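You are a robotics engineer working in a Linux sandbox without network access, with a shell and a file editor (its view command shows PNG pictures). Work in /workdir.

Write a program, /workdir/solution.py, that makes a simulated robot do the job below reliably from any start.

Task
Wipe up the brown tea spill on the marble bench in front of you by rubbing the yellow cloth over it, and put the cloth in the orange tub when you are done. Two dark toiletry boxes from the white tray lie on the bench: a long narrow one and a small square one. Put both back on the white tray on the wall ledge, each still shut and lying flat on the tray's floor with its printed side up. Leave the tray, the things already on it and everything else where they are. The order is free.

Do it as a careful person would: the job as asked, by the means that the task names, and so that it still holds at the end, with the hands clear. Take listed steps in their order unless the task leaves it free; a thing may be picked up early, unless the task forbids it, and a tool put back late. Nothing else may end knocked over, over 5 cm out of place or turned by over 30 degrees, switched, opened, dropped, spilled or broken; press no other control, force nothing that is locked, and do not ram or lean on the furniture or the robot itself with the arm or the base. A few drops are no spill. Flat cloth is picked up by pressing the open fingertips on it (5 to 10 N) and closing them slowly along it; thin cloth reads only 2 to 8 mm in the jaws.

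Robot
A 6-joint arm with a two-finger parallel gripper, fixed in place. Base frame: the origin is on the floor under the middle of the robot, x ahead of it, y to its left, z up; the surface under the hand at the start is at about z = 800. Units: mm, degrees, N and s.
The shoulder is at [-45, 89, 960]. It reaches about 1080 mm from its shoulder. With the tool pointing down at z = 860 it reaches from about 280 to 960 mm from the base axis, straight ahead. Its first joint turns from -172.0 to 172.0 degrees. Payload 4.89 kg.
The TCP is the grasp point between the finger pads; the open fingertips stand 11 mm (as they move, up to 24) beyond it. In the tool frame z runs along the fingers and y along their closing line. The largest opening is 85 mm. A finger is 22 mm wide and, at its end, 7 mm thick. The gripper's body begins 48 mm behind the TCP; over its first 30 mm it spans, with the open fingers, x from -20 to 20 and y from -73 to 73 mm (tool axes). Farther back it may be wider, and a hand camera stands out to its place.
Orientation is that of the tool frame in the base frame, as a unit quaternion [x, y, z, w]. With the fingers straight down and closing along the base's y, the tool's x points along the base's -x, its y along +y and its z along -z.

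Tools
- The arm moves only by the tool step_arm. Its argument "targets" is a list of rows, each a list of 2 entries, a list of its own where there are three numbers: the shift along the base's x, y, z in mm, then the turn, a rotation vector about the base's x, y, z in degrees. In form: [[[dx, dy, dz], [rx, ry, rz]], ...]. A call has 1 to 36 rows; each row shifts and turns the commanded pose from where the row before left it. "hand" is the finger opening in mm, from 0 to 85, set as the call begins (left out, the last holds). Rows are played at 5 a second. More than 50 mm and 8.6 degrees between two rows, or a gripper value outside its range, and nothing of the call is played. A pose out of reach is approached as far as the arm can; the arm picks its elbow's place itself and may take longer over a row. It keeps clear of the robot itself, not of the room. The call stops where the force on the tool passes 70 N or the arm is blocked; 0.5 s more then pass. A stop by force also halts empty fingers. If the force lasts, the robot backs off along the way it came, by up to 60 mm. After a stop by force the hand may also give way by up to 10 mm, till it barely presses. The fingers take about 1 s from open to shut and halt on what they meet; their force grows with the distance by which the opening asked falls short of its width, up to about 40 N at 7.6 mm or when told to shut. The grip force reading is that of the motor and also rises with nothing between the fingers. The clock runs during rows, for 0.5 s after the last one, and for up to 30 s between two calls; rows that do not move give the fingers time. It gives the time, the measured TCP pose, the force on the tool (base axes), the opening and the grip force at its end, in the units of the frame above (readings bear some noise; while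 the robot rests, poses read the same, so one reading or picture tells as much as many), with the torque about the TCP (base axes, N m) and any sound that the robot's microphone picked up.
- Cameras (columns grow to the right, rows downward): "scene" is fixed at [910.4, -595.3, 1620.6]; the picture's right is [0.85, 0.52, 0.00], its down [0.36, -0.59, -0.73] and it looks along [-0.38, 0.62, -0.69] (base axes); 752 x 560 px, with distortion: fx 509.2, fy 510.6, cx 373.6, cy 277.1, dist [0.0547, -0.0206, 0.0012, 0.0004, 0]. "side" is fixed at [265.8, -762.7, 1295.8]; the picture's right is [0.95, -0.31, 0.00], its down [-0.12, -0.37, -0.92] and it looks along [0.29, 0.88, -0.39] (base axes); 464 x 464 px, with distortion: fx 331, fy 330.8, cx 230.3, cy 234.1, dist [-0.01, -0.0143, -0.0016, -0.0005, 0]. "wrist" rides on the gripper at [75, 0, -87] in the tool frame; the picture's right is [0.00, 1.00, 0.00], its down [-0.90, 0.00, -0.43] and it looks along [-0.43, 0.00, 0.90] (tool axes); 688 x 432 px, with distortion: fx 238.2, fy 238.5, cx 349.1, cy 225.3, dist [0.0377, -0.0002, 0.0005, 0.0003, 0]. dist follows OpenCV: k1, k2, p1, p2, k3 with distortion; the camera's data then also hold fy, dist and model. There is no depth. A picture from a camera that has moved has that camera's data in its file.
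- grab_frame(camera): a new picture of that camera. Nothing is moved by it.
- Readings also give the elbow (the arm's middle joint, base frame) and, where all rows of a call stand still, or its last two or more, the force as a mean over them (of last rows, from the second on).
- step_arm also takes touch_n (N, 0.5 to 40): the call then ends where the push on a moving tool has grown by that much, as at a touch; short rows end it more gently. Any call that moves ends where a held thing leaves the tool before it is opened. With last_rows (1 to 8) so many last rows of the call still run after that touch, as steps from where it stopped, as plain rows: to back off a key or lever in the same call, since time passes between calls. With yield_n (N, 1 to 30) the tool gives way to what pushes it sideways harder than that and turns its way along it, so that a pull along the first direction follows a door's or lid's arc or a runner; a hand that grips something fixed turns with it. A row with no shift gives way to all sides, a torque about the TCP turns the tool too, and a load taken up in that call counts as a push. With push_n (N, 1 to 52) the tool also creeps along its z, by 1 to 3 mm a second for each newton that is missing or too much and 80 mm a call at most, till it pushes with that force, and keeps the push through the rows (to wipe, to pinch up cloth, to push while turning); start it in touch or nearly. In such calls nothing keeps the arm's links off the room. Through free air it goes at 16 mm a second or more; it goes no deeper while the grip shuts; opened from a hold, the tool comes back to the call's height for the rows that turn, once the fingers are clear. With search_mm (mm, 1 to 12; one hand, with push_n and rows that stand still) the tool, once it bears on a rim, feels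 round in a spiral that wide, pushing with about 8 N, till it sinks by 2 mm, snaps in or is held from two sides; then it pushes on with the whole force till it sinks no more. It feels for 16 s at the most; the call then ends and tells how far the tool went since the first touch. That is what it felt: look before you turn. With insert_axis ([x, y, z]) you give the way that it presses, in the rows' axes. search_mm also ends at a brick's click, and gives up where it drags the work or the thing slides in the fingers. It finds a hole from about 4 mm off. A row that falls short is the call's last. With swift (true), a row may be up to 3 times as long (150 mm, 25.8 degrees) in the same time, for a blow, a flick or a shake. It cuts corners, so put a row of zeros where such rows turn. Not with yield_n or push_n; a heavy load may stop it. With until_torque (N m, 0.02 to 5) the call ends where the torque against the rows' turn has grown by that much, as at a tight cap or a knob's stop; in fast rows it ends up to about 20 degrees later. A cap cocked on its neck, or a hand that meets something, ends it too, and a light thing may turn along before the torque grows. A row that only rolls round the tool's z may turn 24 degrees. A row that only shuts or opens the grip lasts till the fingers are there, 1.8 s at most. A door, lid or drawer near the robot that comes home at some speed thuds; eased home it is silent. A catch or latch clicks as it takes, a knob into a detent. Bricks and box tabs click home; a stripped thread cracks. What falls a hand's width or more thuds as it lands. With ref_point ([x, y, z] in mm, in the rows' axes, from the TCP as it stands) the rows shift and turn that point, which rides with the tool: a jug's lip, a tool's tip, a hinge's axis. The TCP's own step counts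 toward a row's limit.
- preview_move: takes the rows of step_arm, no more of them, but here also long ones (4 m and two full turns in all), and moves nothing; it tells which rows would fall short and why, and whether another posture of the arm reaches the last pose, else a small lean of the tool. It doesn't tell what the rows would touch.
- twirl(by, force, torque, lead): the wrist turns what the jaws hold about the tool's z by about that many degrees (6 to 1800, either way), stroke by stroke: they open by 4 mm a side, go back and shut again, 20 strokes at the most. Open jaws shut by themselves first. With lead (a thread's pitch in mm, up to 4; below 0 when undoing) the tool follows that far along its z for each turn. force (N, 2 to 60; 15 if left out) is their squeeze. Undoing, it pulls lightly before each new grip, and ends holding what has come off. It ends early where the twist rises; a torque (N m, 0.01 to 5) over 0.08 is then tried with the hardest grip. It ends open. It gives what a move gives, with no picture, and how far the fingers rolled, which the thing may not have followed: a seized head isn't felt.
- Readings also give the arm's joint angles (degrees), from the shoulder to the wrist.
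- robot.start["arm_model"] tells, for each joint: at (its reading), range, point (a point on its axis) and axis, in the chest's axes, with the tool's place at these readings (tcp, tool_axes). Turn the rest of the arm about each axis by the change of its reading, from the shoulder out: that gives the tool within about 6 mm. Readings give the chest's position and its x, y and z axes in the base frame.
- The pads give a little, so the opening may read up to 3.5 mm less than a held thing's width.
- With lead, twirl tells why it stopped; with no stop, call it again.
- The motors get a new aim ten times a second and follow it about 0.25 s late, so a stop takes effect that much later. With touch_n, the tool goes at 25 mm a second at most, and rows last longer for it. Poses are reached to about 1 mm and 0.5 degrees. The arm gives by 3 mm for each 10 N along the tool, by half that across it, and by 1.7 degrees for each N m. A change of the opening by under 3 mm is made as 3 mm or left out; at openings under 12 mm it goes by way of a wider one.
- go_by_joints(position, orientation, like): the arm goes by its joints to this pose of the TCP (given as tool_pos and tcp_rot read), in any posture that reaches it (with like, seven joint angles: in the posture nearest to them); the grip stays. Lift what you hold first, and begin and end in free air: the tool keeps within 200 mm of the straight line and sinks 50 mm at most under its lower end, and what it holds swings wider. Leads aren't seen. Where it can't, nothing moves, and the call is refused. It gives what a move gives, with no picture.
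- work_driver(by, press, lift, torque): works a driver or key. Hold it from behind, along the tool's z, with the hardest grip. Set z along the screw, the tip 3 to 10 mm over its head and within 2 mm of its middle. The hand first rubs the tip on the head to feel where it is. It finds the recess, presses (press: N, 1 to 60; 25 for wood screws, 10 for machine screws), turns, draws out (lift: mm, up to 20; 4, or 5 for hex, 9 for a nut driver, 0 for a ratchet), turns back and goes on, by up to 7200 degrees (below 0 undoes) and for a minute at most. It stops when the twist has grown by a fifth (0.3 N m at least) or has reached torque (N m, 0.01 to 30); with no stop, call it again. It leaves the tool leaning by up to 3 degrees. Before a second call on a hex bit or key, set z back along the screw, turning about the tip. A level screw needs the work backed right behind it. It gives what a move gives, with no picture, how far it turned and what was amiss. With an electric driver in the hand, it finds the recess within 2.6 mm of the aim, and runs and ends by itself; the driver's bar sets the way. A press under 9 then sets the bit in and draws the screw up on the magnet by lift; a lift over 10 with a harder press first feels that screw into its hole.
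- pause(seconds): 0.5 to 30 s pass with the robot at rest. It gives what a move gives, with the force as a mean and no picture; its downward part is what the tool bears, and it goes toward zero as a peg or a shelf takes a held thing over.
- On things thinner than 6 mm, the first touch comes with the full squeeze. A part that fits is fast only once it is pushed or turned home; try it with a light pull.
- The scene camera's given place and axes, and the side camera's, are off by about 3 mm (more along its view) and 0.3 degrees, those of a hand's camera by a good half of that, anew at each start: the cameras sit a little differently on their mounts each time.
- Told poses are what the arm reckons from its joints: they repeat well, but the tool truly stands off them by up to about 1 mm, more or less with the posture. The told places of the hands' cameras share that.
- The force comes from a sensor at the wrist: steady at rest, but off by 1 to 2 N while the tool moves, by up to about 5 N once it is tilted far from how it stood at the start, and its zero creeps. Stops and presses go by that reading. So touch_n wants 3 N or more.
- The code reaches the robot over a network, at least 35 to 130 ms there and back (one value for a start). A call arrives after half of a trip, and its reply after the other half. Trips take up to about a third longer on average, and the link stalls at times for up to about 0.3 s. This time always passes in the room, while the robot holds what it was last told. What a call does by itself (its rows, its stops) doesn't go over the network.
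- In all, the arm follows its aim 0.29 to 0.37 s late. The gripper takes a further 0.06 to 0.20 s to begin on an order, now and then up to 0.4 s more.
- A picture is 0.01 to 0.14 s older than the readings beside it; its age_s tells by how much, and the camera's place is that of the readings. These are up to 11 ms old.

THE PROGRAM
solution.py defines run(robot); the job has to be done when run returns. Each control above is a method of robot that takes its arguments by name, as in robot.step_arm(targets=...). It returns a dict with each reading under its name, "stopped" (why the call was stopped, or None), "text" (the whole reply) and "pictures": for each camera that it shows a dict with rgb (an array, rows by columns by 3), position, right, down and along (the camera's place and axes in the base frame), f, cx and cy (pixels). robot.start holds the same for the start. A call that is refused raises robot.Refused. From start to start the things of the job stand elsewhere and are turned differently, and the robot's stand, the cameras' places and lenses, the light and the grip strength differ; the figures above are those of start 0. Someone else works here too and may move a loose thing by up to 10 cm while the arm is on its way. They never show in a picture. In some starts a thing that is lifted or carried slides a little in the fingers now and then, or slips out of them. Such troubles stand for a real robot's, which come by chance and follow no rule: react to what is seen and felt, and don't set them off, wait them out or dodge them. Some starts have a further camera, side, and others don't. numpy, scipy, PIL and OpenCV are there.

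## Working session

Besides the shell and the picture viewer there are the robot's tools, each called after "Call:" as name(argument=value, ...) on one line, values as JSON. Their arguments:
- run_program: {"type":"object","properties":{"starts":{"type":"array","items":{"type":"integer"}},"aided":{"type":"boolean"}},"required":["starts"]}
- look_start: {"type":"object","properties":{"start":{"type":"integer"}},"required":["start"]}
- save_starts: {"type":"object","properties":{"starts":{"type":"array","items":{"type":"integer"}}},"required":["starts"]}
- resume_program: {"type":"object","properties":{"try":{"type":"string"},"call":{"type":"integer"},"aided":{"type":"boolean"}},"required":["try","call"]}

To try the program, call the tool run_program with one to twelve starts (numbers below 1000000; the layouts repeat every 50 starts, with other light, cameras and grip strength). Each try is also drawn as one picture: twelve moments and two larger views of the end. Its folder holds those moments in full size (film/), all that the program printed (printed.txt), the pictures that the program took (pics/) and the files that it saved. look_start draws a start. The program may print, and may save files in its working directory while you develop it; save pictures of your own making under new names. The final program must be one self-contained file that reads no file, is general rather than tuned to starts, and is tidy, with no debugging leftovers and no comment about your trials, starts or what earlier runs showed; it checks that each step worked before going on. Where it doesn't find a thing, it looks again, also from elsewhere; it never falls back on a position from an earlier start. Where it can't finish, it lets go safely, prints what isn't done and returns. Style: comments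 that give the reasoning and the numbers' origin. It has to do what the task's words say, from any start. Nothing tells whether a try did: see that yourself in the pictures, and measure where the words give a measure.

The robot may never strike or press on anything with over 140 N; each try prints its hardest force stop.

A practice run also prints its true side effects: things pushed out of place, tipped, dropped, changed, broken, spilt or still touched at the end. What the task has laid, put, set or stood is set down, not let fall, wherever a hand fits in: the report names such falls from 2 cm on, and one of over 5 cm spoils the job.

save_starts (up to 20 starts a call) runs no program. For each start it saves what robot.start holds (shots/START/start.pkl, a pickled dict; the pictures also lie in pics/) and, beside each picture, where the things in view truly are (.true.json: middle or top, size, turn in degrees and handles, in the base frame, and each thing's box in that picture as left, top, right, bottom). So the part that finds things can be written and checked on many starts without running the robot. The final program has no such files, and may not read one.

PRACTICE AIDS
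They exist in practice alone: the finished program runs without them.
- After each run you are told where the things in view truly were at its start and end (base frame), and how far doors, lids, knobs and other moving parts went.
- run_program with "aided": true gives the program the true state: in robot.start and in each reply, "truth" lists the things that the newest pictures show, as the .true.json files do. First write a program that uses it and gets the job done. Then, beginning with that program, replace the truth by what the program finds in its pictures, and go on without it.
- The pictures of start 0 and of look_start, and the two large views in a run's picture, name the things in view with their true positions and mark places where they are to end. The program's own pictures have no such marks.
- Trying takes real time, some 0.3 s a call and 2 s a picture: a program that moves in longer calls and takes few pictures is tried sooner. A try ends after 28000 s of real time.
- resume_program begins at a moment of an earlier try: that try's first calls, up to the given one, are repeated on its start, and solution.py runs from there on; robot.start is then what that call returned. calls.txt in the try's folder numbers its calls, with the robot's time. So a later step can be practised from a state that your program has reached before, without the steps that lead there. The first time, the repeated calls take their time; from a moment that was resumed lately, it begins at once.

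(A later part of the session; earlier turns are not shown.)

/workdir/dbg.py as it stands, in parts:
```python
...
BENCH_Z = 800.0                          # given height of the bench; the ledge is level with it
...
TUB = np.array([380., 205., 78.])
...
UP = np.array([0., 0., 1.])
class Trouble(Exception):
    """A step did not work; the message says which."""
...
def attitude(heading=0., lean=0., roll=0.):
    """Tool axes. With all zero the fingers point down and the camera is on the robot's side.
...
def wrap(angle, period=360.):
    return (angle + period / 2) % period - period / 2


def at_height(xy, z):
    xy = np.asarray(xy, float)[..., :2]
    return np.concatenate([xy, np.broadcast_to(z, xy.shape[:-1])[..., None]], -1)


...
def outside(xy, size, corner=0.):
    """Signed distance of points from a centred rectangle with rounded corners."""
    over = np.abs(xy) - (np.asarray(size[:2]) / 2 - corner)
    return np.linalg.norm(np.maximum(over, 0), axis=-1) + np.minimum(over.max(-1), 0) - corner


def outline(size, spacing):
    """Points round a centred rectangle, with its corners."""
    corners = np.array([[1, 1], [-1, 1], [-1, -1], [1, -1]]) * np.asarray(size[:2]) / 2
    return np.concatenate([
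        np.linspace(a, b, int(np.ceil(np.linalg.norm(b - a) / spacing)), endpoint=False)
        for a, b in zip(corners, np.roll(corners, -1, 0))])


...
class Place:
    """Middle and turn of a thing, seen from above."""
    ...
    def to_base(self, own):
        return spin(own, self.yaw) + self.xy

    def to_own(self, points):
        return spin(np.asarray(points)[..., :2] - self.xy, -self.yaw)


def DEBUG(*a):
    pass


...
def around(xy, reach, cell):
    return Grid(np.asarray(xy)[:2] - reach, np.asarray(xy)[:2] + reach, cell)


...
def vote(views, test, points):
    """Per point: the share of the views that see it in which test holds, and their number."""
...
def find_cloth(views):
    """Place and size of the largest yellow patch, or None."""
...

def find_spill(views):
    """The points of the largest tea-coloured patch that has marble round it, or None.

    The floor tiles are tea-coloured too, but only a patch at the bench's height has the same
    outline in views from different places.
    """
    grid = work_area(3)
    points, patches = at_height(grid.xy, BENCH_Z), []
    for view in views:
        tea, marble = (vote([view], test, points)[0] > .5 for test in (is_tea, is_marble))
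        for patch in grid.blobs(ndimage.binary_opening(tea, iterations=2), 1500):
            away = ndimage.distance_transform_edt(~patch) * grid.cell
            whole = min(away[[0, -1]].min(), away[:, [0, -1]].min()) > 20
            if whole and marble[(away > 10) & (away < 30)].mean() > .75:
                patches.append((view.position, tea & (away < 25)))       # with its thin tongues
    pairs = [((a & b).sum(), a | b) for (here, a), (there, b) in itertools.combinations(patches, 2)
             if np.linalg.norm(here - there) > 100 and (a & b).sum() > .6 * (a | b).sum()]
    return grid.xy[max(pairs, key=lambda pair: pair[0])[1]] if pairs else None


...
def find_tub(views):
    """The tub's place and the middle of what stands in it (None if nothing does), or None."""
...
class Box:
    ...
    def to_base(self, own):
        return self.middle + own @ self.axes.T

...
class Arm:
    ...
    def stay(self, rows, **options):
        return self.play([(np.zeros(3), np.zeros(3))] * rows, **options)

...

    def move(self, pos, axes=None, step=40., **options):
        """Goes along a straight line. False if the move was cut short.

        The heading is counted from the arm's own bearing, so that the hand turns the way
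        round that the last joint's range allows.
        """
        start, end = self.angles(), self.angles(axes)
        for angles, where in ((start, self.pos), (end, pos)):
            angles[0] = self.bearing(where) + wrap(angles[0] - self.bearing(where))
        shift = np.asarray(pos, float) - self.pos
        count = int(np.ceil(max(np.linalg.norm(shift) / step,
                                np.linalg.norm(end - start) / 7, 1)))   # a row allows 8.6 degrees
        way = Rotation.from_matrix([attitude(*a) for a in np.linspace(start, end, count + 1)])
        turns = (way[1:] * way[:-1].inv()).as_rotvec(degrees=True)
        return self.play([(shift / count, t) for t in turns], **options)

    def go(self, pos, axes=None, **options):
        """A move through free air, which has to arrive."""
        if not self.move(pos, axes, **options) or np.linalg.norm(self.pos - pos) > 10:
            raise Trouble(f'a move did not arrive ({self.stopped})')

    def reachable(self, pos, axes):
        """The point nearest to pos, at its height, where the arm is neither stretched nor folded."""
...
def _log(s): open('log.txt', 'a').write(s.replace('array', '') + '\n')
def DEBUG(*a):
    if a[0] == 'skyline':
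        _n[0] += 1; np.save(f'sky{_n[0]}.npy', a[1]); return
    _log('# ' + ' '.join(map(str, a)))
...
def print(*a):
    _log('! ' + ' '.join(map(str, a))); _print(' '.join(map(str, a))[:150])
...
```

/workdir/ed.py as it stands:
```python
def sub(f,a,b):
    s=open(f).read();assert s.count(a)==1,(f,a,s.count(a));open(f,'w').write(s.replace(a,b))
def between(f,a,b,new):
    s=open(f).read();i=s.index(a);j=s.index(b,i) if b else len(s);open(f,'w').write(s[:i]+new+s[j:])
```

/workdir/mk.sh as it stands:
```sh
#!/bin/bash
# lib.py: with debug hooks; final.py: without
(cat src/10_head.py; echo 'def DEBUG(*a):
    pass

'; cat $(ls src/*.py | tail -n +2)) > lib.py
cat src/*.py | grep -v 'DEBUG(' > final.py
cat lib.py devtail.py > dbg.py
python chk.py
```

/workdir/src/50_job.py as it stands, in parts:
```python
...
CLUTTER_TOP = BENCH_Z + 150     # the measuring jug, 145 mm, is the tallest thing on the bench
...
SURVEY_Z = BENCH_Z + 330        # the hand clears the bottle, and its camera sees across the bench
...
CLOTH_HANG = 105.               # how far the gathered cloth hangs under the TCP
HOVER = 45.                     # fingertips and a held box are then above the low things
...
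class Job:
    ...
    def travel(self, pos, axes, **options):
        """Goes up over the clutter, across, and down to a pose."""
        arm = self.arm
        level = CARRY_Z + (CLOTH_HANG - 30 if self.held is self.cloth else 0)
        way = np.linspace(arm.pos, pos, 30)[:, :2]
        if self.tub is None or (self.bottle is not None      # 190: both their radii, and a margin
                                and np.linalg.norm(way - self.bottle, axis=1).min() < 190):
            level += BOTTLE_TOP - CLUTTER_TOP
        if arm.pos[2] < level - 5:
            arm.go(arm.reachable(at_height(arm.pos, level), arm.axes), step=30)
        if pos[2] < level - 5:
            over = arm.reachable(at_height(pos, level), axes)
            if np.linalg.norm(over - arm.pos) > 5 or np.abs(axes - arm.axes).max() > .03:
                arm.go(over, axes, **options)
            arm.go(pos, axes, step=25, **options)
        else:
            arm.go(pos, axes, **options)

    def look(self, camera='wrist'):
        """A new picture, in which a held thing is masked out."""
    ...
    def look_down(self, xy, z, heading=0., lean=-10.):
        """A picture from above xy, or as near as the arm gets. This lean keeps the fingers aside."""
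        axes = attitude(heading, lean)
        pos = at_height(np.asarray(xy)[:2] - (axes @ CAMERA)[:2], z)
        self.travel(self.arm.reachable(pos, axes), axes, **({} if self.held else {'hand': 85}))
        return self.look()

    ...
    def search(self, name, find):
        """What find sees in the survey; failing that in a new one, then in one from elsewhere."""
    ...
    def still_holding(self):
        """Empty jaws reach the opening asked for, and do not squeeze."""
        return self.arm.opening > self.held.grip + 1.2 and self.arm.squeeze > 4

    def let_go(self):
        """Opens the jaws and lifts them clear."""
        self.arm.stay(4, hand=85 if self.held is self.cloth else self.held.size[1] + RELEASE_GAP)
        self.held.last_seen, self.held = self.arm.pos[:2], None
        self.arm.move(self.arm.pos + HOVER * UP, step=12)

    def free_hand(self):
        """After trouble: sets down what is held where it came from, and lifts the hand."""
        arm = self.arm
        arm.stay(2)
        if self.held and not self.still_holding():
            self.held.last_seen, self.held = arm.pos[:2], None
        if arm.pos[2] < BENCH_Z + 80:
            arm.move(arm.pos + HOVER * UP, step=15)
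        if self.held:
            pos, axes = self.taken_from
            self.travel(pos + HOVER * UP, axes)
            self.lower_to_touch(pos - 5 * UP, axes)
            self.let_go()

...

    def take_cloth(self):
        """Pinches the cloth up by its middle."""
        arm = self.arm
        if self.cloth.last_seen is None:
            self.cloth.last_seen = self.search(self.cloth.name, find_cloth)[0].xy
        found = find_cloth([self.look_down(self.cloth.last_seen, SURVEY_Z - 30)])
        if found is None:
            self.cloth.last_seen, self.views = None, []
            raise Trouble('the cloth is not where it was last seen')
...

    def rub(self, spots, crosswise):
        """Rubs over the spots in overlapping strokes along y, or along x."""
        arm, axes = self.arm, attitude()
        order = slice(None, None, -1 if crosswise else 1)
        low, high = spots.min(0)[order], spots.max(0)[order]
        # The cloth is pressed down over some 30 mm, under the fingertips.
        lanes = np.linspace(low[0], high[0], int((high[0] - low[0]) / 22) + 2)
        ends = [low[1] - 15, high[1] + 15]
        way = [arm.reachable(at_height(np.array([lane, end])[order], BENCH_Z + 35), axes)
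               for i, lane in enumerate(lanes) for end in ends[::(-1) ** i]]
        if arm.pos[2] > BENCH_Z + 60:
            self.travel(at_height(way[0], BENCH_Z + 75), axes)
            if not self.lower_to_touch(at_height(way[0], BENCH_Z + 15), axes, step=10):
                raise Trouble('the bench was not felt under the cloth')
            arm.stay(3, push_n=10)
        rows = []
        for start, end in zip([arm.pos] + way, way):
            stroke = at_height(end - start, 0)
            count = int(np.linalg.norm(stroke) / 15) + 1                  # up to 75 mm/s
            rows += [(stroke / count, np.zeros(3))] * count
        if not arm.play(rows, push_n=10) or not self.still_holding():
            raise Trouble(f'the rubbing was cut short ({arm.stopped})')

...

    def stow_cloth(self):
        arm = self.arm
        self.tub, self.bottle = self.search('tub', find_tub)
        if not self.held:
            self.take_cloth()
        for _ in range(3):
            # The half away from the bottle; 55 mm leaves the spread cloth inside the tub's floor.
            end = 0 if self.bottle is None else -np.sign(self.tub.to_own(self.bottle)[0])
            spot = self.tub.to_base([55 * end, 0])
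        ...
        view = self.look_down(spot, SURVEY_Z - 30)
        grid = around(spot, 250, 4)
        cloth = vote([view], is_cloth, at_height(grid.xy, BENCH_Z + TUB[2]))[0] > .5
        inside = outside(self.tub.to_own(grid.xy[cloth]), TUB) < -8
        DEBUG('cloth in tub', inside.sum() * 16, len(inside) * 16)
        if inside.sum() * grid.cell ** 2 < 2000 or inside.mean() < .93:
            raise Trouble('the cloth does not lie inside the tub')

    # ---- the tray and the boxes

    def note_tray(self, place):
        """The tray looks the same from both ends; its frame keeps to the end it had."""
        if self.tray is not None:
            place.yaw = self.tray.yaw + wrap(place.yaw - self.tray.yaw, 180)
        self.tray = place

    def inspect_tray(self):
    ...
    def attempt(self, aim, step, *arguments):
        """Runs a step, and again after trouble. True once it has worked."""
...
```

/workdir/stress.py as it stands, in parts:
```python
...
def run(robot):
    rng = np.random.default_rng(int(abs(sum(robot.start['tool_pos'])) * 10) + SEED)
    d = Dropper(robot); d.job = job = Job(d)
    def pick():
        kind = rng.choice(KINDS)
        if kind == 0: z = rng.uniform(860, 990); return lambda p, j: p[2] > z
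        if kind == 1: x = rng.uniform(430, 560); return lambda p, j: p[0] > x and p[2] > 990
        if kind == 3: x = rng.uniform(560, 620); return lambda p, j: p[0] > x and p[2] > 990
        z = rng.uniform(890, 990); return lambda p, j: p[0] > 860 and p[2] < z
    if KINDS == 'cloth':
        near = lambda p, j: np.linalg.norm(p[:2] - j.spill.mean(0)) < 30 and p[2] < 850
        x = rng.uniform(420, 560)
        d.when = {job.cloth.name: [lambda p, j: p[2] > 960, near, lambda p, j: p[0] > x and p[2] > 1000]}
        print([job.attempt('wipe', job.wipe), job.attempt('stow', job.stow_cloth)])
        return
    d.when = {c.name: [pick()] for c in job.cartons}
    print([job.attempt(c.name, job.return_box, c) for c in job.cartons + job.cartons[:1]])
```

Call:
run_program(starts=[51,54,57])

```text
start 51: the program ran to its end; ended at 215 s after 113 calls; force stops 0; side effects: yellow cloth is still touched; picture: runs/013_start51/film.png
truly, at the start (base frame, mm): microfibre cloth middle [325.0, 452.0, 811.0], its own corners [[240.0, 482.0, 803.0], [247.0, 464.0, 806.0], [234.0, 453.0, 804.0], [242.0, 478.0, 821.0]], 30% lying open; cleaning tub middle [644.0, 491.0, 841.0], turned -47.0 degrees; soap box middle [520.0, -110.0, 808.0], turned -90.0 degrees; amenity tray middle [903.0, 95.0, 808.0], turned 73.0 degrees; dental kit box middle [380.0, -150.0, 810.0], turned -90.0 degrees; spray trigger middle [583.0, 637.0, 998.0], turned to -0.0 degrees (shut 0.0, open 20.0); spray cleaner middle [584.0, 605.0, 927.0], turned 90.0 degrees; toilet cloth middle [523.0, 309.0, 812.0], its own corners [[476.0, 366.0, 803.0], [471.0, 357.0, 808.0], [455.0, 349.0, 810.0], [474.0, 366.0, 820.0]], 28% lying open; basin plug middle [540.0, 215.0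, 813.0], turned -90.0 degrees
truly, at the end (base frame, mm): microfibre cloth middle [610.0, 379.0, 867.0], its own corners [[594.0, 418.0, 878.0], [561.0, 446.0, 881.0], [545.0, 431.0, 883.0], [582.0, 446.0, 894.0]], 21% lying open; cleaning tub middle [644.0, 491.0, 841.0], turned -47.0 degrees; soap box middle [520.0, -110.0, 808.0], turned -90.0 degrees; amenity tray middle [903.0, 95.0, 808.0], turned 73.0 degrees; dental kit box middle [380.0, -150.0, 810.0], turned -90.0 degrees; toilet cloth middle [523.0, 309.0, 811.0], its own corners [[476.0, 366.0, 803.0], [471.0, 357.0, 808.0], [455.0, 349.0, 810.0], [474.0, 366.0, 820.0]], 28% lying open; basin plug middle [540.0, 215.0, 813.0], turned -90.0 degrees; spray cleaner middle [583.0, 603.0, 928.0], turned 90.0 degrees; sponge middle [630.0, 145.0, 816.0]; spray trigger middle [581.0, 634.0, 999.0], turned to -0.0 degrees (shut 0.0, open 20.0); nail brush middle [545.0, 130.0, 817.0], turned -96.0 degrees; shower cap box middle [849.0, 90.0, 811.0], turned 68.0 degrees; glass cloth middle [595.0, 3.0, 811.0], its own corners [[534.0, 64.0, 803.0], [530.0, 53.0, 808.0], [516.0, 44.0, 811.0], [537.0, 65.0, 818.0]], 28% lying open; shower cap box flap middle [839.0, 65.0, 811.0], turned to 0.0 degrees (shut 0.0, open 88.0); lid middle [806.0, 3.0, 813.0], turned 73.0 degrees
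truly, parts that move: spray trigger turns from 0 (shut) to 20 (open) degrees: -0 at the start, -0 to -0 on the way, -0 at the end; dental kit box flap turns from 0 (shut) to 88 (open) degrees: 0 at the start, 0 to 0 on the way, 0 at the end; soap box flap turns from 0 (shut) to 88 (open) degrees: 0 at the start, 0 to 0 on the way, 0 at the end; shower cap box flap turns from 0 (shut) to 88 (open) degrees: 0 at the start, 0 to 0 on the way, 0 at the end
wipe: a move did not arrive (left the tool)
wipe: the rubbing was cut short (left the tool)
stow: a move did not arrive (left the tool)
stow: a move did not arrive (None)
stow: a move did not arrive (None)
stow: a move did not arrive (None)
stow: a move did not arrive (None)
stow: the fingers met something above the cloth
[True, False]

start 54: the program ran to its end; ended at 289 s after 161 calls; force stops 0; side effects: spray tipped; tub was pushed out of place; tub is still touched; picture: runs/013_start54/film.png
truly, at the start (base frame, mm): microfibre cloth middle [325.0, 402.0, 811.0], its own corners [[240.0, 432.0, 803.0], [247.0, 414.0, 806.0], [234.0, 403.0, 804.0], [242.0, 428.0, 821.0]], 30% lying open; cleaning tub middle [644.0, 441.0, 841.0], turned -47.0 degrees; soap box middle [520.0, -160.0, 808.0], turned -90.0 degrees; amenity tray middle [962.0, -136.0, 808.0], turned 60.0 degrees; dental kit box middle [380.0, -200.0, 810.0], turned -90.0 degrees; tumbler middle [545.0, -280.0, 846.0], turned -90.0 degrees; lid middle [640.0, -230.0, 849.0], turned -90.0 degrees; lid middle [635.0, -270.0, 849.0], turned -90.0 degrees; soap wrapper middle [584.0, -219.0, 807.0], its own corners [[555.0, -194.0, 800.0], [554.0, -243.0, 800.0], [614.0, -244.0, 800.0], [615.0, -196.0, 800.0]],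 70% lying open; bath gel miniature middle [640.0, -230.0, 827.0], turned -90.0 degrees; measuring jug middle [576.0, -380.0, 873.0], turned 180.0 degrees; lotion miniature middle [635.0, -270.0, 827.0], turned -90.0 degrees; glass cloth middle [595.0, -47.0, 811.0], its own corners [[534.0, 14.0, 803.0], [530.0, 3.0, 808.0], [516.0, -6.0, 811.0], [537.0, 15.0, 818.0]], 28% lying open; soap wrapper middle [652.0, -311.0, 807.0], its own corners [[630.0, -343.0, 800.0], [679.0, -339.0, 800.0], [673.0, -279.0, 800.0], [625.0, -283.0, 800.0]], 69% lying open; nail brush middle [545.0, 80.0, 817.0], turned -96.0 degrees; sponge middle [630.0, 95.0, 816.0]
truly, at the end (base frame, mm): microfibre cloth middle [288.0, -209.0, 846.0], its own corners [[296.0, -137.0, 819.0], [333.0, -137.0, 822.0], [321.0, -176.0, 859.0], [346.0, -238.0, 836.0]], 21% lying open; cleaning tub middle [291.0, -206.0, 852.0], turned -180.0 degrees; soap box middle [520.0, -160.0, 808.0], turned -90.0 degrees; amenity tray middle [962.0, -136.0, 808.0], turned 60.0 degrees; dental kit box middle [380.0, -196.0, 810.0], turned -90.0 degrees; tumbler middle [545.0, -280.0, 846.0], turned -90.0 degrees; soap wrapper middle [584.0, -219.0, 807.0], its own corners [[555.0, -194.0, 800.0], [554.0, -243.0, 800.0], [614.0, -244.0, 800.0], [615.0, -196.0, 800.0]], 70% lying open; measuring jug middle [577.0, -380.0, 873.0], turned 179.0 degrees; lid middle [640.0, -230.0, 849.0], turned -90.0 degrees; lid middle [635.0, -270.0, 849.0], turned -90.0 degrees; bath gel miniature middle [640.0, -230.0, 827.0], turned -90.0 degrees; lotion miniature middle [635.0, -270.0, 827.0], turned -90.0 degrees; glass cloth middle [595.0, -47.0, 811.0], its own corners [[534.0, 14.0, 803.0], [530.0, 3.0, 808.0], [516.0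, -6.0, 811.0], [537.0, 15.0, 818.0]], 28% lying open; soap wrapper middle [652.0, -311.0, 807.0], its own corners [[630.0, -343.0, 800.0], [679.0, -339.0, 800.0], [673.0, -279.0, 800.0], [625.0, -283.0, 800.0]], 69% lying open; nail brush middle [545.0, 80.0, 817.0], turned -96.0 degrees
truly, parts that move: dental kit box flap turns from 0 (shut) to 88 (open) degrees: 0 at the start, 0 to 0 on the way, 0 at the end; soap box flap turns from 0 (shut) to 88 (open) degrees: 0 at the start, 0 to 0 on the way, 0 at the end; spray trigger turns from 0 (shut) to 20 (open) degrees: -0 at the start, -0 to -0 on the way, -0 at the end; toilet lid turns from 0 (shut) to 54 (open) degrees: -0 at the start, -0 to -0 on the way, -0 at the end; basin tap lever turns from 0 (shut) to 25 (open) degrees: -0 at the start, -0 to -0 on the way, -0 at the end; tap collar turns from -45 (shut) to 45 (open) degrees: -0 at the start, -0 to -0 on the way, -0 at the end; door knob turns from 0 (shut) to 60 (open) degrees: -0 at the start, -0 to -0 on the way, -0 at the end; light switch turns from -9 (shut) to 9 (open) degrees: 9 at the start, 9 to 9 on the way, 9 at the end
wipe: a move did not arrive (left the tool)
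wipe: the rubbing was cut short (left the tool)
stow: a move did not arrive (left the tool)
[True, True]

start 57: the program ran to its end; ended at 227 s after 125 calls; force stops 0; side effects: yellow cloth is still touched; picture: runs/013_start57/film.png
truly, at the start (base frame, mm): microfibre cloth middle [325.0, 402.0, 811.0], its own corners [[240.0, 432.0, 803.0], [247.0, 414.0, 806.0], [234.0, 403.0, 804.0], [242.0, 428.0, 821.0]], 30% lying open; cleaning tub middle [644.0, 441.0, 841.0], turned -47.0 degrees; soap box middle [520.0, -160.0, 808.0], turned -90.0 degrees; amenity tray middle [961.0, 16.0, 808.0], turned 68.0 degrees; dental kit box middle [380.0, -200.0, 810.0], turned -90.0 degrees; spray trigger middle [583.0, 587.0, 998.0], turned to -0.0 degrees (shut 0.0, open 20.0); spray cleaner middle [584.0, 555.0, 927.0], turned 90.0 degrees; toilet cloth middle [523.0, 259.0, 812.0], its own corners [[476.0, 316.0, 803.0], [471.0, 307.0, 808.0], [455.0, 299.0, 810.0], [474.0, 316.0, 820.0]], 28% lying open; basin plug middle [540.0, 165.0, 813.0], turned -90.0 degrees
truly, at the end (base frame, mm): microfibre cloth middle [609.0, 360.0, 860.0], its own corners [[620.0, 296.0, 809.0], [622.0, 265.0, 866.0], [624.0, 328.0, 895.0], [515.0, 399.0, 861.0]], 29% lying open; cleaning tub middle [643.0, 440.0, 841.0], turned -47.0 degrees; soap box middle [520.0, -160.0, 808.0], turned -90.0 degrees; amenity tray middle [961.0, 16.0, 808.0], turned 68.0 degrees; dental kit box middle [380.0, -200.0, 810.0], turned -90.0 degrees; toilet cloth middle [523.0, 259.0, 812.0], its own corners [[476.0, 316.0, 803.0], [471.0, 307.0, 808.0], [455.0, 299.0, 810.0], [474.0, 316.0, 820.0]], 28% lying open; spray cleaner middle [583.0, 553.0, 928.0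], turned 90.0 degrees; basin plug middle [540.0, 165.0, 813.0], turned -90.0 degrees; spray trigger middle [582.0, 584.0, 999.0], turned to -0.0 degrees (shut 0.0, open 20.0); sponge middle [630.0, 95.0, 816.0]; nail brush middle [545.0, 80.0, 817.0], turned -96.0 degrees; glass cloth middle [595.0, -47.0, 811.0], its own corners [[534.0, 14.0, 803.0], [530.0, 3.0, 808.0], [516.0, -6.0, 811.0], [537.0, 15.0, 818.0]], 28% lying open
truly, parts that move: spray trigger turns from 0 (shut) to 20 (open) degrees: -0 at the start, -0 to -0 on the way, -0 at the end; dental kit box flap turns from 0 (shut) to 88 (open) degrees: 0 at the start, 0 to 0 on the way, 0 at the end; soap box flap turns from 0 (shut) to 88 (open) degrees: 0 at the start, 0 to 0 on the way, 0 at the end; toilet lid turns from 0 (shut) to 54 (open) degrees: -0 at the start, -0 to -0 on the way, -0 at the end; basin tap lever turns from 0 (shut) to 25 (open) degrees: -0 at the start, -0 to -0 on the way, -0 at the end; tap collar turns from -45 (shut) to 45 (open) degrees: -0 at the start, -0 to -0 on the way, -0 at the end
wipe: a move did not arrive (left the tool)
wipe: the rubbing was cut short (left the tool)
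stow: a move did not arrive (left the tool)
stow: the fingers met something above the cloth
stow: the fingers met something above the cloth
stow: the fingers met something above the cloth
stow: the fingers met something above the cloth
stow: the fingers met something above the cloth
[True, False]
```

View /workdir/runs/013_start54/film.png

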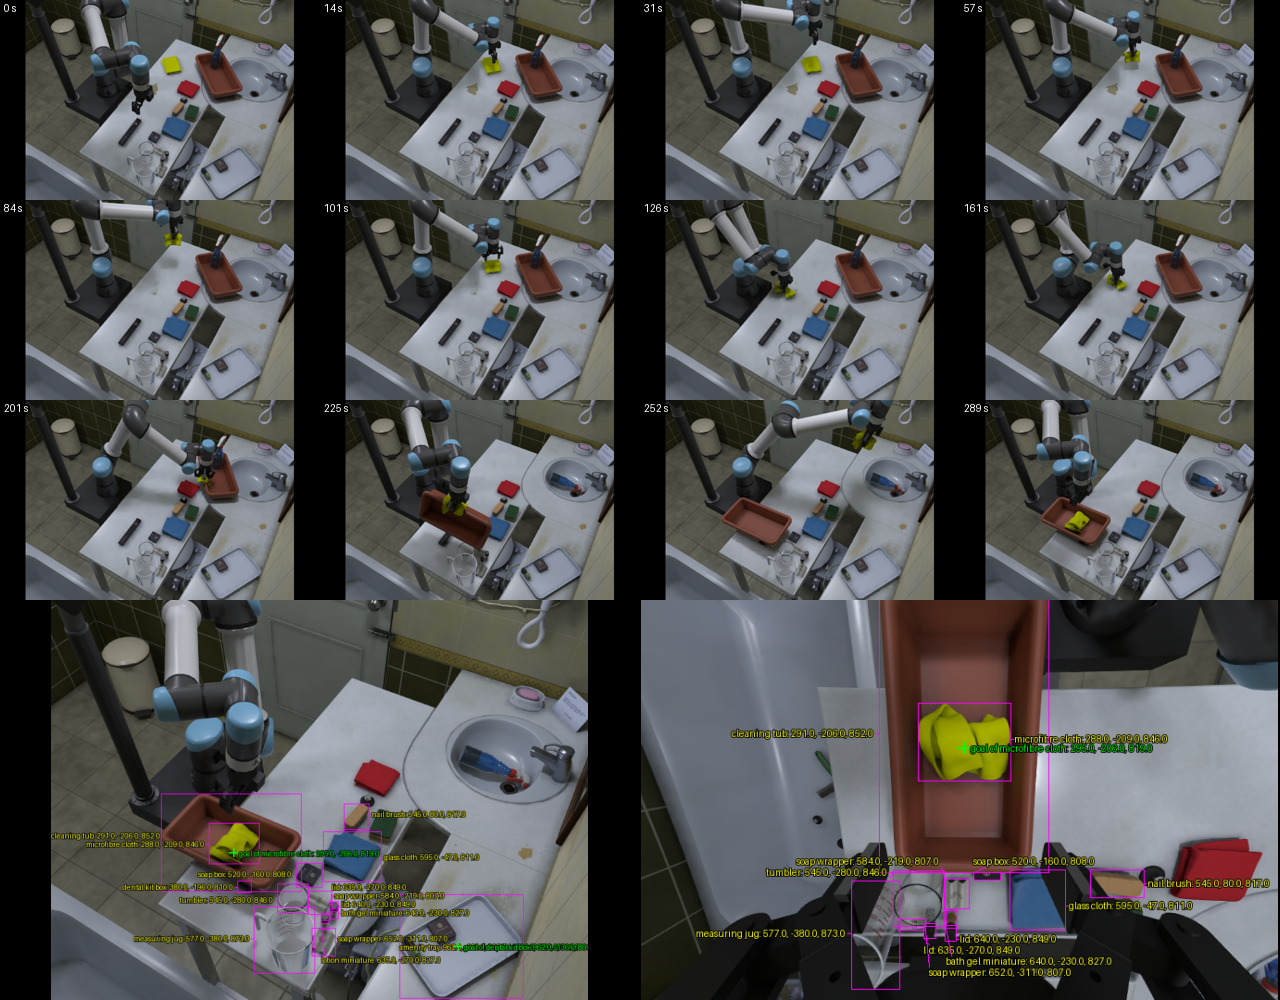

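```bash
cd /workdir && for s in 51 54; do echo == $s; awk '/DROP/{n++} n>=3' runs/013_start$s/log.txt | head -24 | cut -c1-150; done; grep -E 'DROP|tea left' runs/013_*/log.txt
```

```text
== 51
! DROP yellow cloth [ 535.  350. 1175.]
! stow: a move did not arrive (left the tool)
2 {} -> 176.8 [605.4, 389.0, 1174.6] [-0.3, 0.3, 0.2] w0.0 f16.7 b56  
5 {'hand': 85.0} -> 178.8 [664.5, 388.7, 1100.5] [0.0, 0.4, -1.2] w84.6 f0.0 b45  
look wrist
4 {'hand': 85.0} -> 180.4 [606.1, 393.7, 1099.9] [0.3, 0.0, 0.1] w84.6 f0.1 b68  
9 {'hand': 85.0} -> 182.9 [606.5, 394.8, 895.6] [-2.3, 0.0, 23.7] w86.6 f2.0 b88  
! stow: a move did not arrive (None)
2 {} -> 184.0 [606.4, 394.3, 895.4] [-2.4, -1.7, 23.0] w87.0 f2.3 b89  
7 {} -> 186.4 [605.8, 393.8, 1089.2] [-0.1, 0.3, 0.0] w84.6 f0.2 b70  
! stow: a move did not arrive (None)
2 {} -> 187.4 [605.9, 393.8, 1089.2] [-0.1, -0.1, 0.1] w84.6 f0.2 b70  
1 {} -> 188.7 [605.9, 393.7, 1099.9] [0.1, -0.3, -0.1] w84.6 f0.0 b68  
4 {'hand': 85.0} -> 190.1 [663.8, 393.6, 1099.4] [-0.7, 0.7, 0.1] w84.6 f0.0 b44  
look wrist
4 {'hand': 85.0} -> 191.7 [606.9, 391.2, 1100.5] [0.0, 0.5, 0.2] w84.6 f0.0 b68  
9 {'hand': 85.0} -> 194.2 [607.8, 392.4, 895.6] [-1.8, -0.2, 21.3] w86.6 f2.2 b88  
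! stow: a move did not arrive (None)
2 {} -> 195.2 [607.8, 391.9, 895.2] [-2.4, -1.7, 21.9] w87.0 f2.4 b89  
7 {} -> 197.7 [607.2, 391.1, 1091.1] [0.4, 0.2, 0.7] w84.6 f0.0 b70  
4 {'hand': 85.0} -> 199.2 [665.2, 391.0, 1099.5] [-0.2, 0.2, 0.0] w84.6 f0.1 b44  
look wrist
4 {'hand': 85.0} -> 200.9 [607.3, 392.0, 1099.6] [0.5, 0.5, 0.2] w84.6 f0.1 b68  
9 {'hand': 85.0} -> 203.4 [608.0, 391.5, 895.2] [-3.2, 0.4, 21.5] w87.0 f2.0 b88  
== 54
! DROP yellow cloth [ 558.  319. 1175.]
! stow: a move did not arrive (left the tool)
2 {} -> 181.6 [621.5, 358.8, 1174.9] [-0.3, 0.1, 0.0] w0.0 f22.0 b57  
5 {'hand': 85.0} -> 183.7 [680.3, 358.2, 1100.3] [-0.4, 0.2, 0.7] w85.1 f0.0 b46  
look wrist
16 {'hand': 85.0} -> 187.8 [579.9, 365.0, 1100.0] [0.4, 0.5, 0.0] w85.1 f0.0 b76  
9 {'hand': 85.0} -> 190.4 [578.8, 365.1, 885.1] [0.0, 0.2, 0.9] w85.1 f0.0 b96  
look wrist
3 {'touch_n': 5.0} -> 193.3 [579.9, 364.4, 845.1] [0.4, 0.0, 3.3] w85.1 f0.4 b98 stopped in row 2: the force on the tool changed by as much as was ask
3 {'push_n': 7.0} -> 194.7 [579.8, 364.4, 844.0] [1.0, 0.3, 5.3] w85.1 f0.7 b98  
2 {'push_n': 7.0, 'hand': 63.75} -> 196.6 [580.6, 365.1, 844.4] [1.3, 1.4, 6.0] w63.2 f3.7 b98  
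2 {'push_n': 7.0, 'hand': 42.5} -> 198.4 [579.4, 365.8, 844.1] [-0.9, 1.6, 5.6] w50.0 f19.2 b99  
2 {'push_n': 7.0, 'hand': 21.25} -> 199.6 [580.1, 365.2, 843.4] [-1.4, 0.7, 7.1] w50.0 f18.0 b99  
2 {'push_n': 7.0, 'hand': 0.0} -> 200.8 [580.3, 365.0, 843.4] [-1.2, 0.0, 7.1] w50.0 f17.9 b99  
5 {} -> 202.5 [577.8, 363.7, 921.2] [0.3, -0.4, -1.9] w41.9 f20.8 b92  
9 {} -> 205.1 [578.0, 364.4, 1175.3] [-0.1, 0.1, -1.9] w37.6 f25.0 b63  ['heard: thud']
10 {} -> 207.8 [687.5, 399.2, 1174.8] [-0.2, 0.2, -1.8] w35.3 f24.4 b34  
7 {} -> 210.0 [686.2, 398.8, 1023.2] [-0.1, 0.5, -1.2] w35.3 f24.6 b62  
look wrist
look scene
# tub Place(xy=([650, 440]), yaw=132) [587.1 540.1] None
look scene
6 {} -> 212.9 [686.5, 399.0, 1174.9] [-0.4, 0.2, -2.3] w35.3 f24.0 b36  
7 {} -> 215.6 [459.4, 459.6, 1175.3] [0.4, 0.9, -1.0] w32.8 f23.9 b62  
runs/013_start51/log.txt:! DROP yellow cloth [322. 452. 981.]
runs/013_start51/log.txt:! DROP yellow cloth [300. 216. 839.]
runs/013_start51/log.txt:# tea left 0
runs/013_start51/log.txt:! DROP yellow cloth [ 535.  350. 1175.]
runs/013_start54/log.txt:! DROP yellow cloth [323. 400. 981.]
runs/013_start54/log.txt:! DROP yellow cloth [298. 164. 842.]
runs/013_start54/log.txt:# tea left 0
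runs/013_start54/log.txt:! DROP yellow cloth [ 558.  319. 1175.]
runs/013_start57/log.txt:! DROP yellow cloth [320. 398. 981.]
runs/013_start57/log.txt:! DROP yellow cloth [295. 162. 838.]
runs/013_start57/log.txt:# tea left 0
runs/013_start57/log.txt:! DROP yellow cloth [ 565.  302. 1175.]
```

```bash
cd /workdir && for R in runs/00[5679]_* runs/01[0-3]_*; do echo -n "${R#runs/} "; grep -A1 "'push_n': 7.0, 'hand': 0.0" $R/log.txt | grep -oE '\[[-0-9., ]+\] w[0-9.]+ f[0-9.]+' | sed -E 's/\[[-0-9.]+, [-0-9.]+, /[/' | tr '\n' ' '; grep '# touch' $R/log.txt | sed 's/# touch/T/' | tr '\n' ' '; echo; done
```

```text
005_start1 T -2.70952380952383 T 6.502881984745613 
006_start10 T -2.478070570268187 T -0.6392006472161711 
006_start2 T 1.0904761904762381 T -0.693402623500674 
006_start3 T -1.9095238095237619 T 6.206597376499303 
006_start6 T -1.8095238095238528 T 7.160799352783783 
006_start8 T -1.08944586191717 T 0.5028819847456134 
006_start9 T -0.7095238095238301 T -0.8884615384614563 
007_start11 T -1.3685681703755108 T 1.7115384615384528 
007_start12 T -1.1095238095238074 T 1.011538461538521 
007_start13 T 0.6904761904761472 T 2.211538461538453 
007_start14 T -1.6685681703754653 T -0.09340262350065132 
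007_start15 T 1.9708070958425878 T -0.23920064721619383 
007_start16 T -2.5095238095237846 T -0.2934026235006968 
007_start17 T -1.8685681703755108 T -0.08846153846150173 
007_start18 T 8.390476190476193 T 2.011538461538521 
009_start19 [7.6] w19.2 f25.0 [-0.5] w18.7 f24.3 T 0.7 T 0.2 
010_start20 [7.7] w20.4 f21.4 [-0.6] w20.1 f19.7 T 4.1 T -0.1 
010_start22 [6.7] w18.3 f36.3 [-0.1] w18.3 f36.3 T 4.7 T 0.3 
010_start23 [7.4] w17.8 f34.2 [-0.9] w17.8 f33.2 T 0.5 T 7.3 
010_start25 [8.6] w19.6 f23.8 [-0.8] w19.2 f22.1 T 3.6 T 1.1 
010_start26 [7.8] w18.4 f34.5 [-0.3] w18.0 f33.6 T -0.4 T -0.1 
010_start27 [8.1] w19.7 f29.8 [-0.2] w19.0 f28.9 T 0.2 T 1.1 
010_start28 [8.0] w18.3 f41.8 [-0.5] w18.3 f41.5 T -0.1 T -0.5 
010_start29 [8.0] w19.2 f26.9 [-0.5] w18.8 f25.9 T 2.6 T 7.8 
011_start50 T -0.0 T 0.3 
011_start52 T 0.3 T 1.0 
011_start59 
011_start62 T -0.0 T -0.2 
012_start53 
012_start59 T 0.3 T 0.7 
012_start66 T -0.1 T 8.9 
013_start51 [7.3] w19.9 f20.8 [-0.5] w19.5 f19.7 [7.2] w20.3 f19.8 [-0.4] w19.9 f19.0 [7.3] w21.4 f20.1 [-0.4] w21.1 f18.9 
013_start54 [8.1] w19.3 f25.6 [-0.9] w18.7 f25.4 [8.0] w20.0 f25.8 [-0.5] w19.6 f24.1 [7.9] w17.3 f24.6 [-0.5] w16.7 f23.0 [7.1] w50.0 f17.9 [-1.9] w41.9 f20.8 
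013_start57 [7.9] w18.4 f33.2 [-0.3] w18.1 f32.3 [7.7] w18.9 f34.9 [-0.6] w18.4 f33.3 [6.9] w22.4 f34.6 [-0.6] w21.9 f32.7 
```

```bash
cd /workdir && python - <<'EOF'
from ed import *
f='src/50_job.py'
between(f,'    def take_cloth','    def rub(','''    def pinch_place(self, view, cloth):
        """Where to pinch the cloth (the jaws shut along own x), and how high it may lie there."""
        if self.tub is None or outside(self.tub.to_own(cloth.xy), TUB) > 80:   # half the hand's width
            return cloth, BENCH_Z
        # Near the tub the jaws shut along its wall, so that they cannot take hold of that.
        own = self.tub.to_own(cloth.xy)
        across = (np.abs(own) - TUB[:2] / 2).argmax()
        own[across] = np.sign(own[across]) * (TUB[across] / 2 - 5)
        rim = Place(self.tub.to_base(own), self.tub.yaw + 90 * (across == 0))
        if cloth_covers(view, rim, 60, BENCH_Z + TUB[2]):
            return rim, BENCH_Z + TUB[2]
        return Place(cloth.xy, rim.yaw), BENCH_Z

    def take_cloth(self):
        """Pinches the cloth up by its middle."""
        arm = self.arm
        if self.cloth.last_seen is None:
            self.cloth.last_seen = self.search(self.cloth.name, find_cloth)[0].xy
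        view = self.look_down(self.cloth.last_seen, SURVEY_Z - 30)
        found = find_cloth([view])
        if found is None:
            self.cloth.last_seen, self.views = None, []
            raise Trouble('the cloth is not where it was last seen')
        cloth, size = found
        self.cloth.last_seen = cloth.xy
        place, level = self.pinch_place(view, cloth)
        axes = arm.facing(place)
        above = arm.reachable(at_height(place.xy, level + 85), axes)
        opening = np.clip(size[0] - 35, 50, 85 if level == BENCH_Z else 60)   # both tips on it
        DEBUG('pinch', cloth, size, place, level)
        self.travel(above, axes, hand=opening)
        if not cloth_covers(self.look(), Place(above[:2], place.yaw), opening, level):
            raise Trouble('the cloth has moved')
        arm.move(at_height(above, BENCH_Z + 5), axes, touch_n=5)
        if arm.pos[2] > level + 60:
            raise Trouble('the fingers met something above the cloth')
        arm.stay(3, push_n=7)
        for width in np.linspace(opening, 0, 5)[1:]:       # in steps, so that they shut slowly
            arm.stay(2, push_n=7, hand=width)
        self.held, self.taken_from = self.cloth, (arm.pos, axes)
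        if arm.opening > 30:                               # its gathered layers read about 20 mm
            self.let_go()
            raise Trouble('the jaws caught more than the cloth')
        arm.go(above + 40 * UP, axes, step=20)
        if not self.still_holding():
            raise Trouble('the cloth did not come up')

''')
between(f,'    def stow_cloth','    # ---- the tray','''    def cloth_in_tub(self):
        """Whether the cloth shows inside the tub's rim, and nowhere on or beyond it."""
        view = self.look_down(self.cloth.last_seen, SURVEY_Z - 30)
        grid = around(self.cloth.last_seen, 250, 4)
        cloth = vote([view], is_cloth, at_height(grid.xy, BENCH_Z + TUB[2]))[0] > .5
        inside = outside(self.tub.to_own(grid.xy[cloth]), TUB) < -8
        DEBUG('cloth in tub', inside.sum() * 16, len(inside) * 16)
        return inside.sum() * grid.cell ** 2 > 2000 and inside.mean() > .93

    def stow_cloth(self):
        """Lays the cloth on the floor of the tub, unless it has already slipped in there."""
        arm = self.arm
        self.tub, self.bottle = self.search('tub', find_tub)
        if not self.held:
            if self.cloth.last_seen is not None and self.cloth_in_tub():
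                return
            self.take_cloth()
        for _ in range(3):
            # The half away from the bottle; 55 mm leaves the spread cloth inside the tub's floor.
            end = 0 if self.bottle is None else -np.sign(self.tub.to_own(self.bottle)[0])
            spot = Place(self.tub.to_base([55 * end, 0]), self.tub.yaw)
            axes = arm.facing(spot)
            over = at_height(spot.xy, BENCH_Z + TUB[2] + CLOTH_HANG + 40)
            self.travel(arm.reachable(over, axes), axes)
            found = find_tub([self.look(), self.look('scene')])
            DEBUG('tub', self.tub, self.bottle, found)
            if found and np.linalg.norm(found[0].xy - self.tub.xy) < 30:
                break
            self.views = []
            self.tub, self.bottle = self.search('tub', find_tub)
        else:
            raise Trouble('the tub is not where it was last seen')
        arm.go(at_height(spot.xy, BENCH_Z + TUB[2] + 35), axes, step=25)
        arm.move(at_height(spot.xy, BENCH_Z + 32), axes, touch_n=3)
        if arm.pos[2] > BENCH_Z + TUB[2]:
            raise Trouble('something is in the way in the tub')
        self.let_go()
        if not self.cloth_in_tub():
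            raise Trouble('the cloth does not lie inside the tub')

''')
sub(f,"if arm.pos[2] < BENCH_Z + 80:\n            arm.move(arm.pos + HOVER","if arm.pos[2] < CLUTTER_TOP:\n            arm.move(arm.pos + HOVER")
sub(f,"            arm.go(pos, axes, step=25, **options)\n","            # An empty hand goes down between things, so it feels its way.\n            arm.go(pos, axes, step=25, **options, **({} if self.held else {'touch_n': 6}))\n")
sub('src/25_find.py','def find_spill(','''def cloth_covers(view, place, opening, level):
    """Whether cloth that lies on this level shows under both fingertips of a pinch."""
    tips = at_height(place.to_base(outline((opening + 10, 40), 10)), level + 15)
    share, count = vote([view], is_cloth, tips)
    return share.sum() > .7 * count.sum()


def find_spill(''')
sub('src/30_arm.py','    def move(self','''    def facing(self, place):
        """Tool axes that point down and shut along a place's own x, the camera on the near side."""
        bearing = self.bearing(place.xy)
        return attitude(bearing + wrap(place.yaw + 90 - bearing, 180))

    def move(self''')
sub('stress.py',"    if KINDS == 'cloth':","""    if KINDS == 'clothat':
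        job.take_cloth(); a = job.arm; home = job.cloth.last_seen.copy()
        for off, heading in SPOTS:
            if not job.held and not job.attempt('take', job.take_cloth): break
            xy = home + off + rng.uniform(-15, 15, 2)
            job.travel(at_height(xy, 1175), attitude(heading + rng.uniform(-20, 20)))
            a.stay(5, hand=85); a.stay(6, hand=0); _log(f'! DROP at {xy}')
            job.free_hand()
            print(job.attempt('stow', job.stow_cloth))
        return
    if KINDS == 'cloth':""")
EOF
./mk.sh; (cat dbg.py stress.py; echo 'SEED=0;KINDS="clothat";SPOTS=[((265,-55),30),((200,-140),20)]') > solution.py
```

```text
lines 1303 long [331, 435, 446, 695, 710, 924, 928, 988, 1060, 1131, 1186, 1267]
```

Call:
run_program(starts=[51,54])

```text
start 51: the program ran to its end; ended at 314 s after 175 calls; force stops 0; side effects: yellow cloth was laid on the spill, not wiped over it; picture: runs/014_start51/film.png
truly, at the start (base frame, mm): microfibre cloth middle [325.0, 452.0, 811.0], its own corners [[240.0, 482.0, 803.0], [247.0, 464.0, 806.0], [234.0, 453.0, 804.0], [242.0, 478.0, 821.0]], 30% lying open; cleaning tub middle [644.0, 491.0, 841.0], turned -47.0 degrees; soap box middle [520.0, -110.0, 808.0], turned -90.0 degrees; amenity tray middle [903.0, 95.0, 808.0], turned 73.0 degrees; dental kit box middle [380.0, -150.0, 810.0], turned -90.0 degrees; spray trigger middle [583.0, 637.0, 998.0], turned to -0.0 degrees (shut 0.0, open 20.0); spray cleaner middle [584.0, 605.0, 927.0], turned 90.0 degrees; toilet cloth middle [523.0, 309.0, 812.0], its own corners [[476.0, 366.0, 803.0], [471.0, 357.0, 808.0], [455.0, 349.0, 810.0], [474.0, 366.0, 820.0]], 28% lying open; basin plug middle [540.0, 215.0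, 813.0], turned -90.0 degrees
truly, at the end (base frame, mm): microfibre cloth middle [522.0, 313.0, 828.0], its own corners [[629.0, 365.0, 804.0], [534.0, 399.0, 803.0], [455.0, 388.0, 803.0], [503.0, 391.0, 820.0]], 38% lying open; cleaning tub middle [644.0, 491.0, 841.0], turned -47.0 degrees; soap box middle [520.0, -110.0, 808.0], turned -90.0 degrees; amenity tray middle [903.0, 95.0, 808.0], turned 73.0 degrees; dental kit box middle [380.0, -150.0, 810.0], turned -90.0 degrees; toilet cloth middle [530.0, 309.0, 811.0], its own corners [[483.0, 367.0, 804.0], [483.0, 351.0, 809.0], [470.0, 345.0, 805.0], [492.0, 359.0, 815.0]], 28% lying open; basin plug middle [540.0, 215.0, 813.0], turned -90.0 degrees; nail brush middle [545.0, 130.0, 817.0], turned -96.0 degrees; sponge middle [630.0, 145.0, 816.0]; spray cleaner middle [584.0, 605.0, 927.0], turned 90.0 degrees; spray trigger middle [582.0, 637.0, 998.0], turned to -0.0 degrees (shut 0.0, open 20.0); glass cloth middle [595.0, 3.0, 811.0], its own corners [[534.0, 64.0, 803.0], [530.0, 53.0, 808.0], [516.0, 44.0, 811.0], [537.0, 65.0, 818.0]], 28% lying open; shower cap box middle [849.0, 90.0, 811.0], turned 68.0 degrees; shower cap box flap middle [839.0, 65.0, 811.0], turned to 0.0 degrees (shut 0.0, open 88.0); lid middle [806.0, 3.0, 813.0], turned 73.0 degrees
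truly, parts that move: spray trigger turns from 0 (shut) to 20 (open) degrees: -0 at the start, -0 to -0 on the way, -0 at the end; dental kit box flap turns from 0 (shut) to 88 (open) degrees: 0 at the start, 0 to 0 on the way, 0 at the end; soap box flap turns from 0 (shut) to 88 (open) degrees: 0 at the start, 0 to 0 on the way, 0 at the end; shower cap box flap turns from 0 (shut) to 88 (open) degrees: 0 at the start, 0 to 0 on the way, 0 at the end; basin tap lever turns from 0 (shut) to 25 (open) degrees: -0 at the start, -0 to -0 on the way, -0 at the end; tap collar turns from -45 (shut) to 45 (open) degrees: -0 at the start, -0 to -0 on the way, -0 at the end
True
stow: the jaws caught more than the cloth
stow: the jaws caught more than the cloth
stow: the jaws caught more than the cloth
stow: the jaws caught more than the cloth
stow: the jaws caught more than the cloth
stow: the jaws caught more than the cloth
False

start 54: the program ran to its end; ended at 269 s after 160 calls; force stops 0; side effects: yellow cloth was laid on the spill, not wiped over it; picture: runs/014_start54/film.png
truly, at the start (base frame, mm): microfibre cloth middle [325.0, 402.0, 811.0], its own corners [[240.0, 432.0, 803.0], [247.0, 414.0, 806.0], [234.0, 403.0, 804.0], [242.0, 428.0, 821.0]], 30% lying open; cleaning tub middle [644.0, 441.0, 841.0], turned -47.0 degrees; soap box middle [520.0, -160.0, 808.0], turned -90.0 degrees; amenity tray middle [962.0, -136.0, 808.0], turned 60.0 degrees; dental kit box middle [380.0, -200.0, 810.0], turned -90.0 degrees; tumbler middle [545.0, -280.0, 846.0], turned -90.0 degrees; lid middle [640.0, -230.0, 849.0], turned -90.0 degrees; lid middle [635.0, -270.0, 849.0], turned -90.0 degrees; soap wrapper middle [584.0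, -219.0, 807.0], its own corners [[555.0, -194.0, 800.0], [554.0, -243.0, 800.0], [614.0, -244.0, 800.0], [615.0, -196.0, 800.0]], 70% lying open; bath gel miniature middle [640.0, -230.0, 827.0], turned -90.0 degrees; measuring jug middle [576.0, -380.0, 873.0], turned 180.0 degrees; lotion miniature middle [635.0, -270.0, 827.0], turned -90.0 degrees; glass cloth middle [595.0, -47.0, 811.0], its own corners [[534.0, 14.0, 803.0], [530.0, 3.0, 808.0], [516.0, -6.0, 811.0], [537.0, 15.0, 818.0]], 28% lying open; soap wrapper middle [652.0, -311.0, 807.0], its own corners [[630.0, -343.0, 800.0], [679.0, -339.0, 800.0], [673.0, -279.0, 800.0], [625.0, -283.0, 800.0]], 69% lying open; nail brush middle [545.0, 80.0, 817.0], turned -96.0 degrees; sponge middle [630.0, 95.0, 816.0]
truly, at the end (base frame, mm): microfibre cloth middle [581.0, 334.0, 830.0], its own corners [[541.0, 379.0, 803.0], [550.0, 353.0, 803.0], [551.0, 332.0, 810.0], [496.0, 350.0, 847.0]], 18% lying open; cleaning tub middle [646.0, 442.0, 841.0], turned -46.0 degrees; soap box middle [520.0, -160.0, 808.0], turned -90.0 degrees; amenity tray middle [962.0, -136.0, 808.0], turned 60.0 degrees; dental kit box middle [380.0, -200.0, 810.0], turned -90.0 degrees; toilet cloth middle [543.0, 293.0, 825.0], its own corners [[504.0, 362.0, 822.0], [501.0, 352.0, 823.0], [503.0, 348.0, 812.0], [484.0, 324.0, 851.0]], 20% lying open; basin plug middle [540.0, 165.0, 813.0], turned -90.0 degrees; spray cleaner middle [584.0, 555.0, 927.0], turned 91.0 degrees; spray trigger middle [582.0, 588.0, 998.0], turned to -0.0 degrees (shut 0.0, open 20.0); sponge middle [630.0, 95.0, 816.0]; nail brush middle [545.0, 80.0, 817.0], turned -96.0 degrees; glass cloth middle [595.0, -47.0, 811.0], its own corners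 [[534.0, 14.0, 803.0], [530.0, 3.0, 808.0], [516.0, -6.0, 811.0], [537.0, 15.0, 818.0]], 28% lying open
truly, parts that move: dental kit box flap turns from 0 (shut) to 88 (open) degrees: 0 at the start, 0 to 0 on the way, 0 at the end; soap box flap turns from 0 (shut) to 88 (open) degrees: 0 at the start, 0 to 0 on the way, 0 at the end; spray trigger turns from 0 (shut) to 20 (open) degrees: -0 at the start, -0 to -0 on the way, -0 at the end; basin tap lever turns from 0 (shut) to 25 (open) degrees: -0 at the start, -0 to -0 on the way, -0 at the end; tap collar turns from -45 (shut) to 45 (open) degrees: -0 at the start, -0 to -0 on the way, -0 at the end
stow: the jaws caught more than the cloth
stow: something is in the way in the tub
stow: the cloth has moved
stow: the cloth has moved
stow: the cloth has moved
stow: the cloth has moved
False
take: the cloth has moved
take: the cloth has moved
take: the cloth has moved
take: the cloth has moved
take: the cloth has moved
take: the cloth has moved
```

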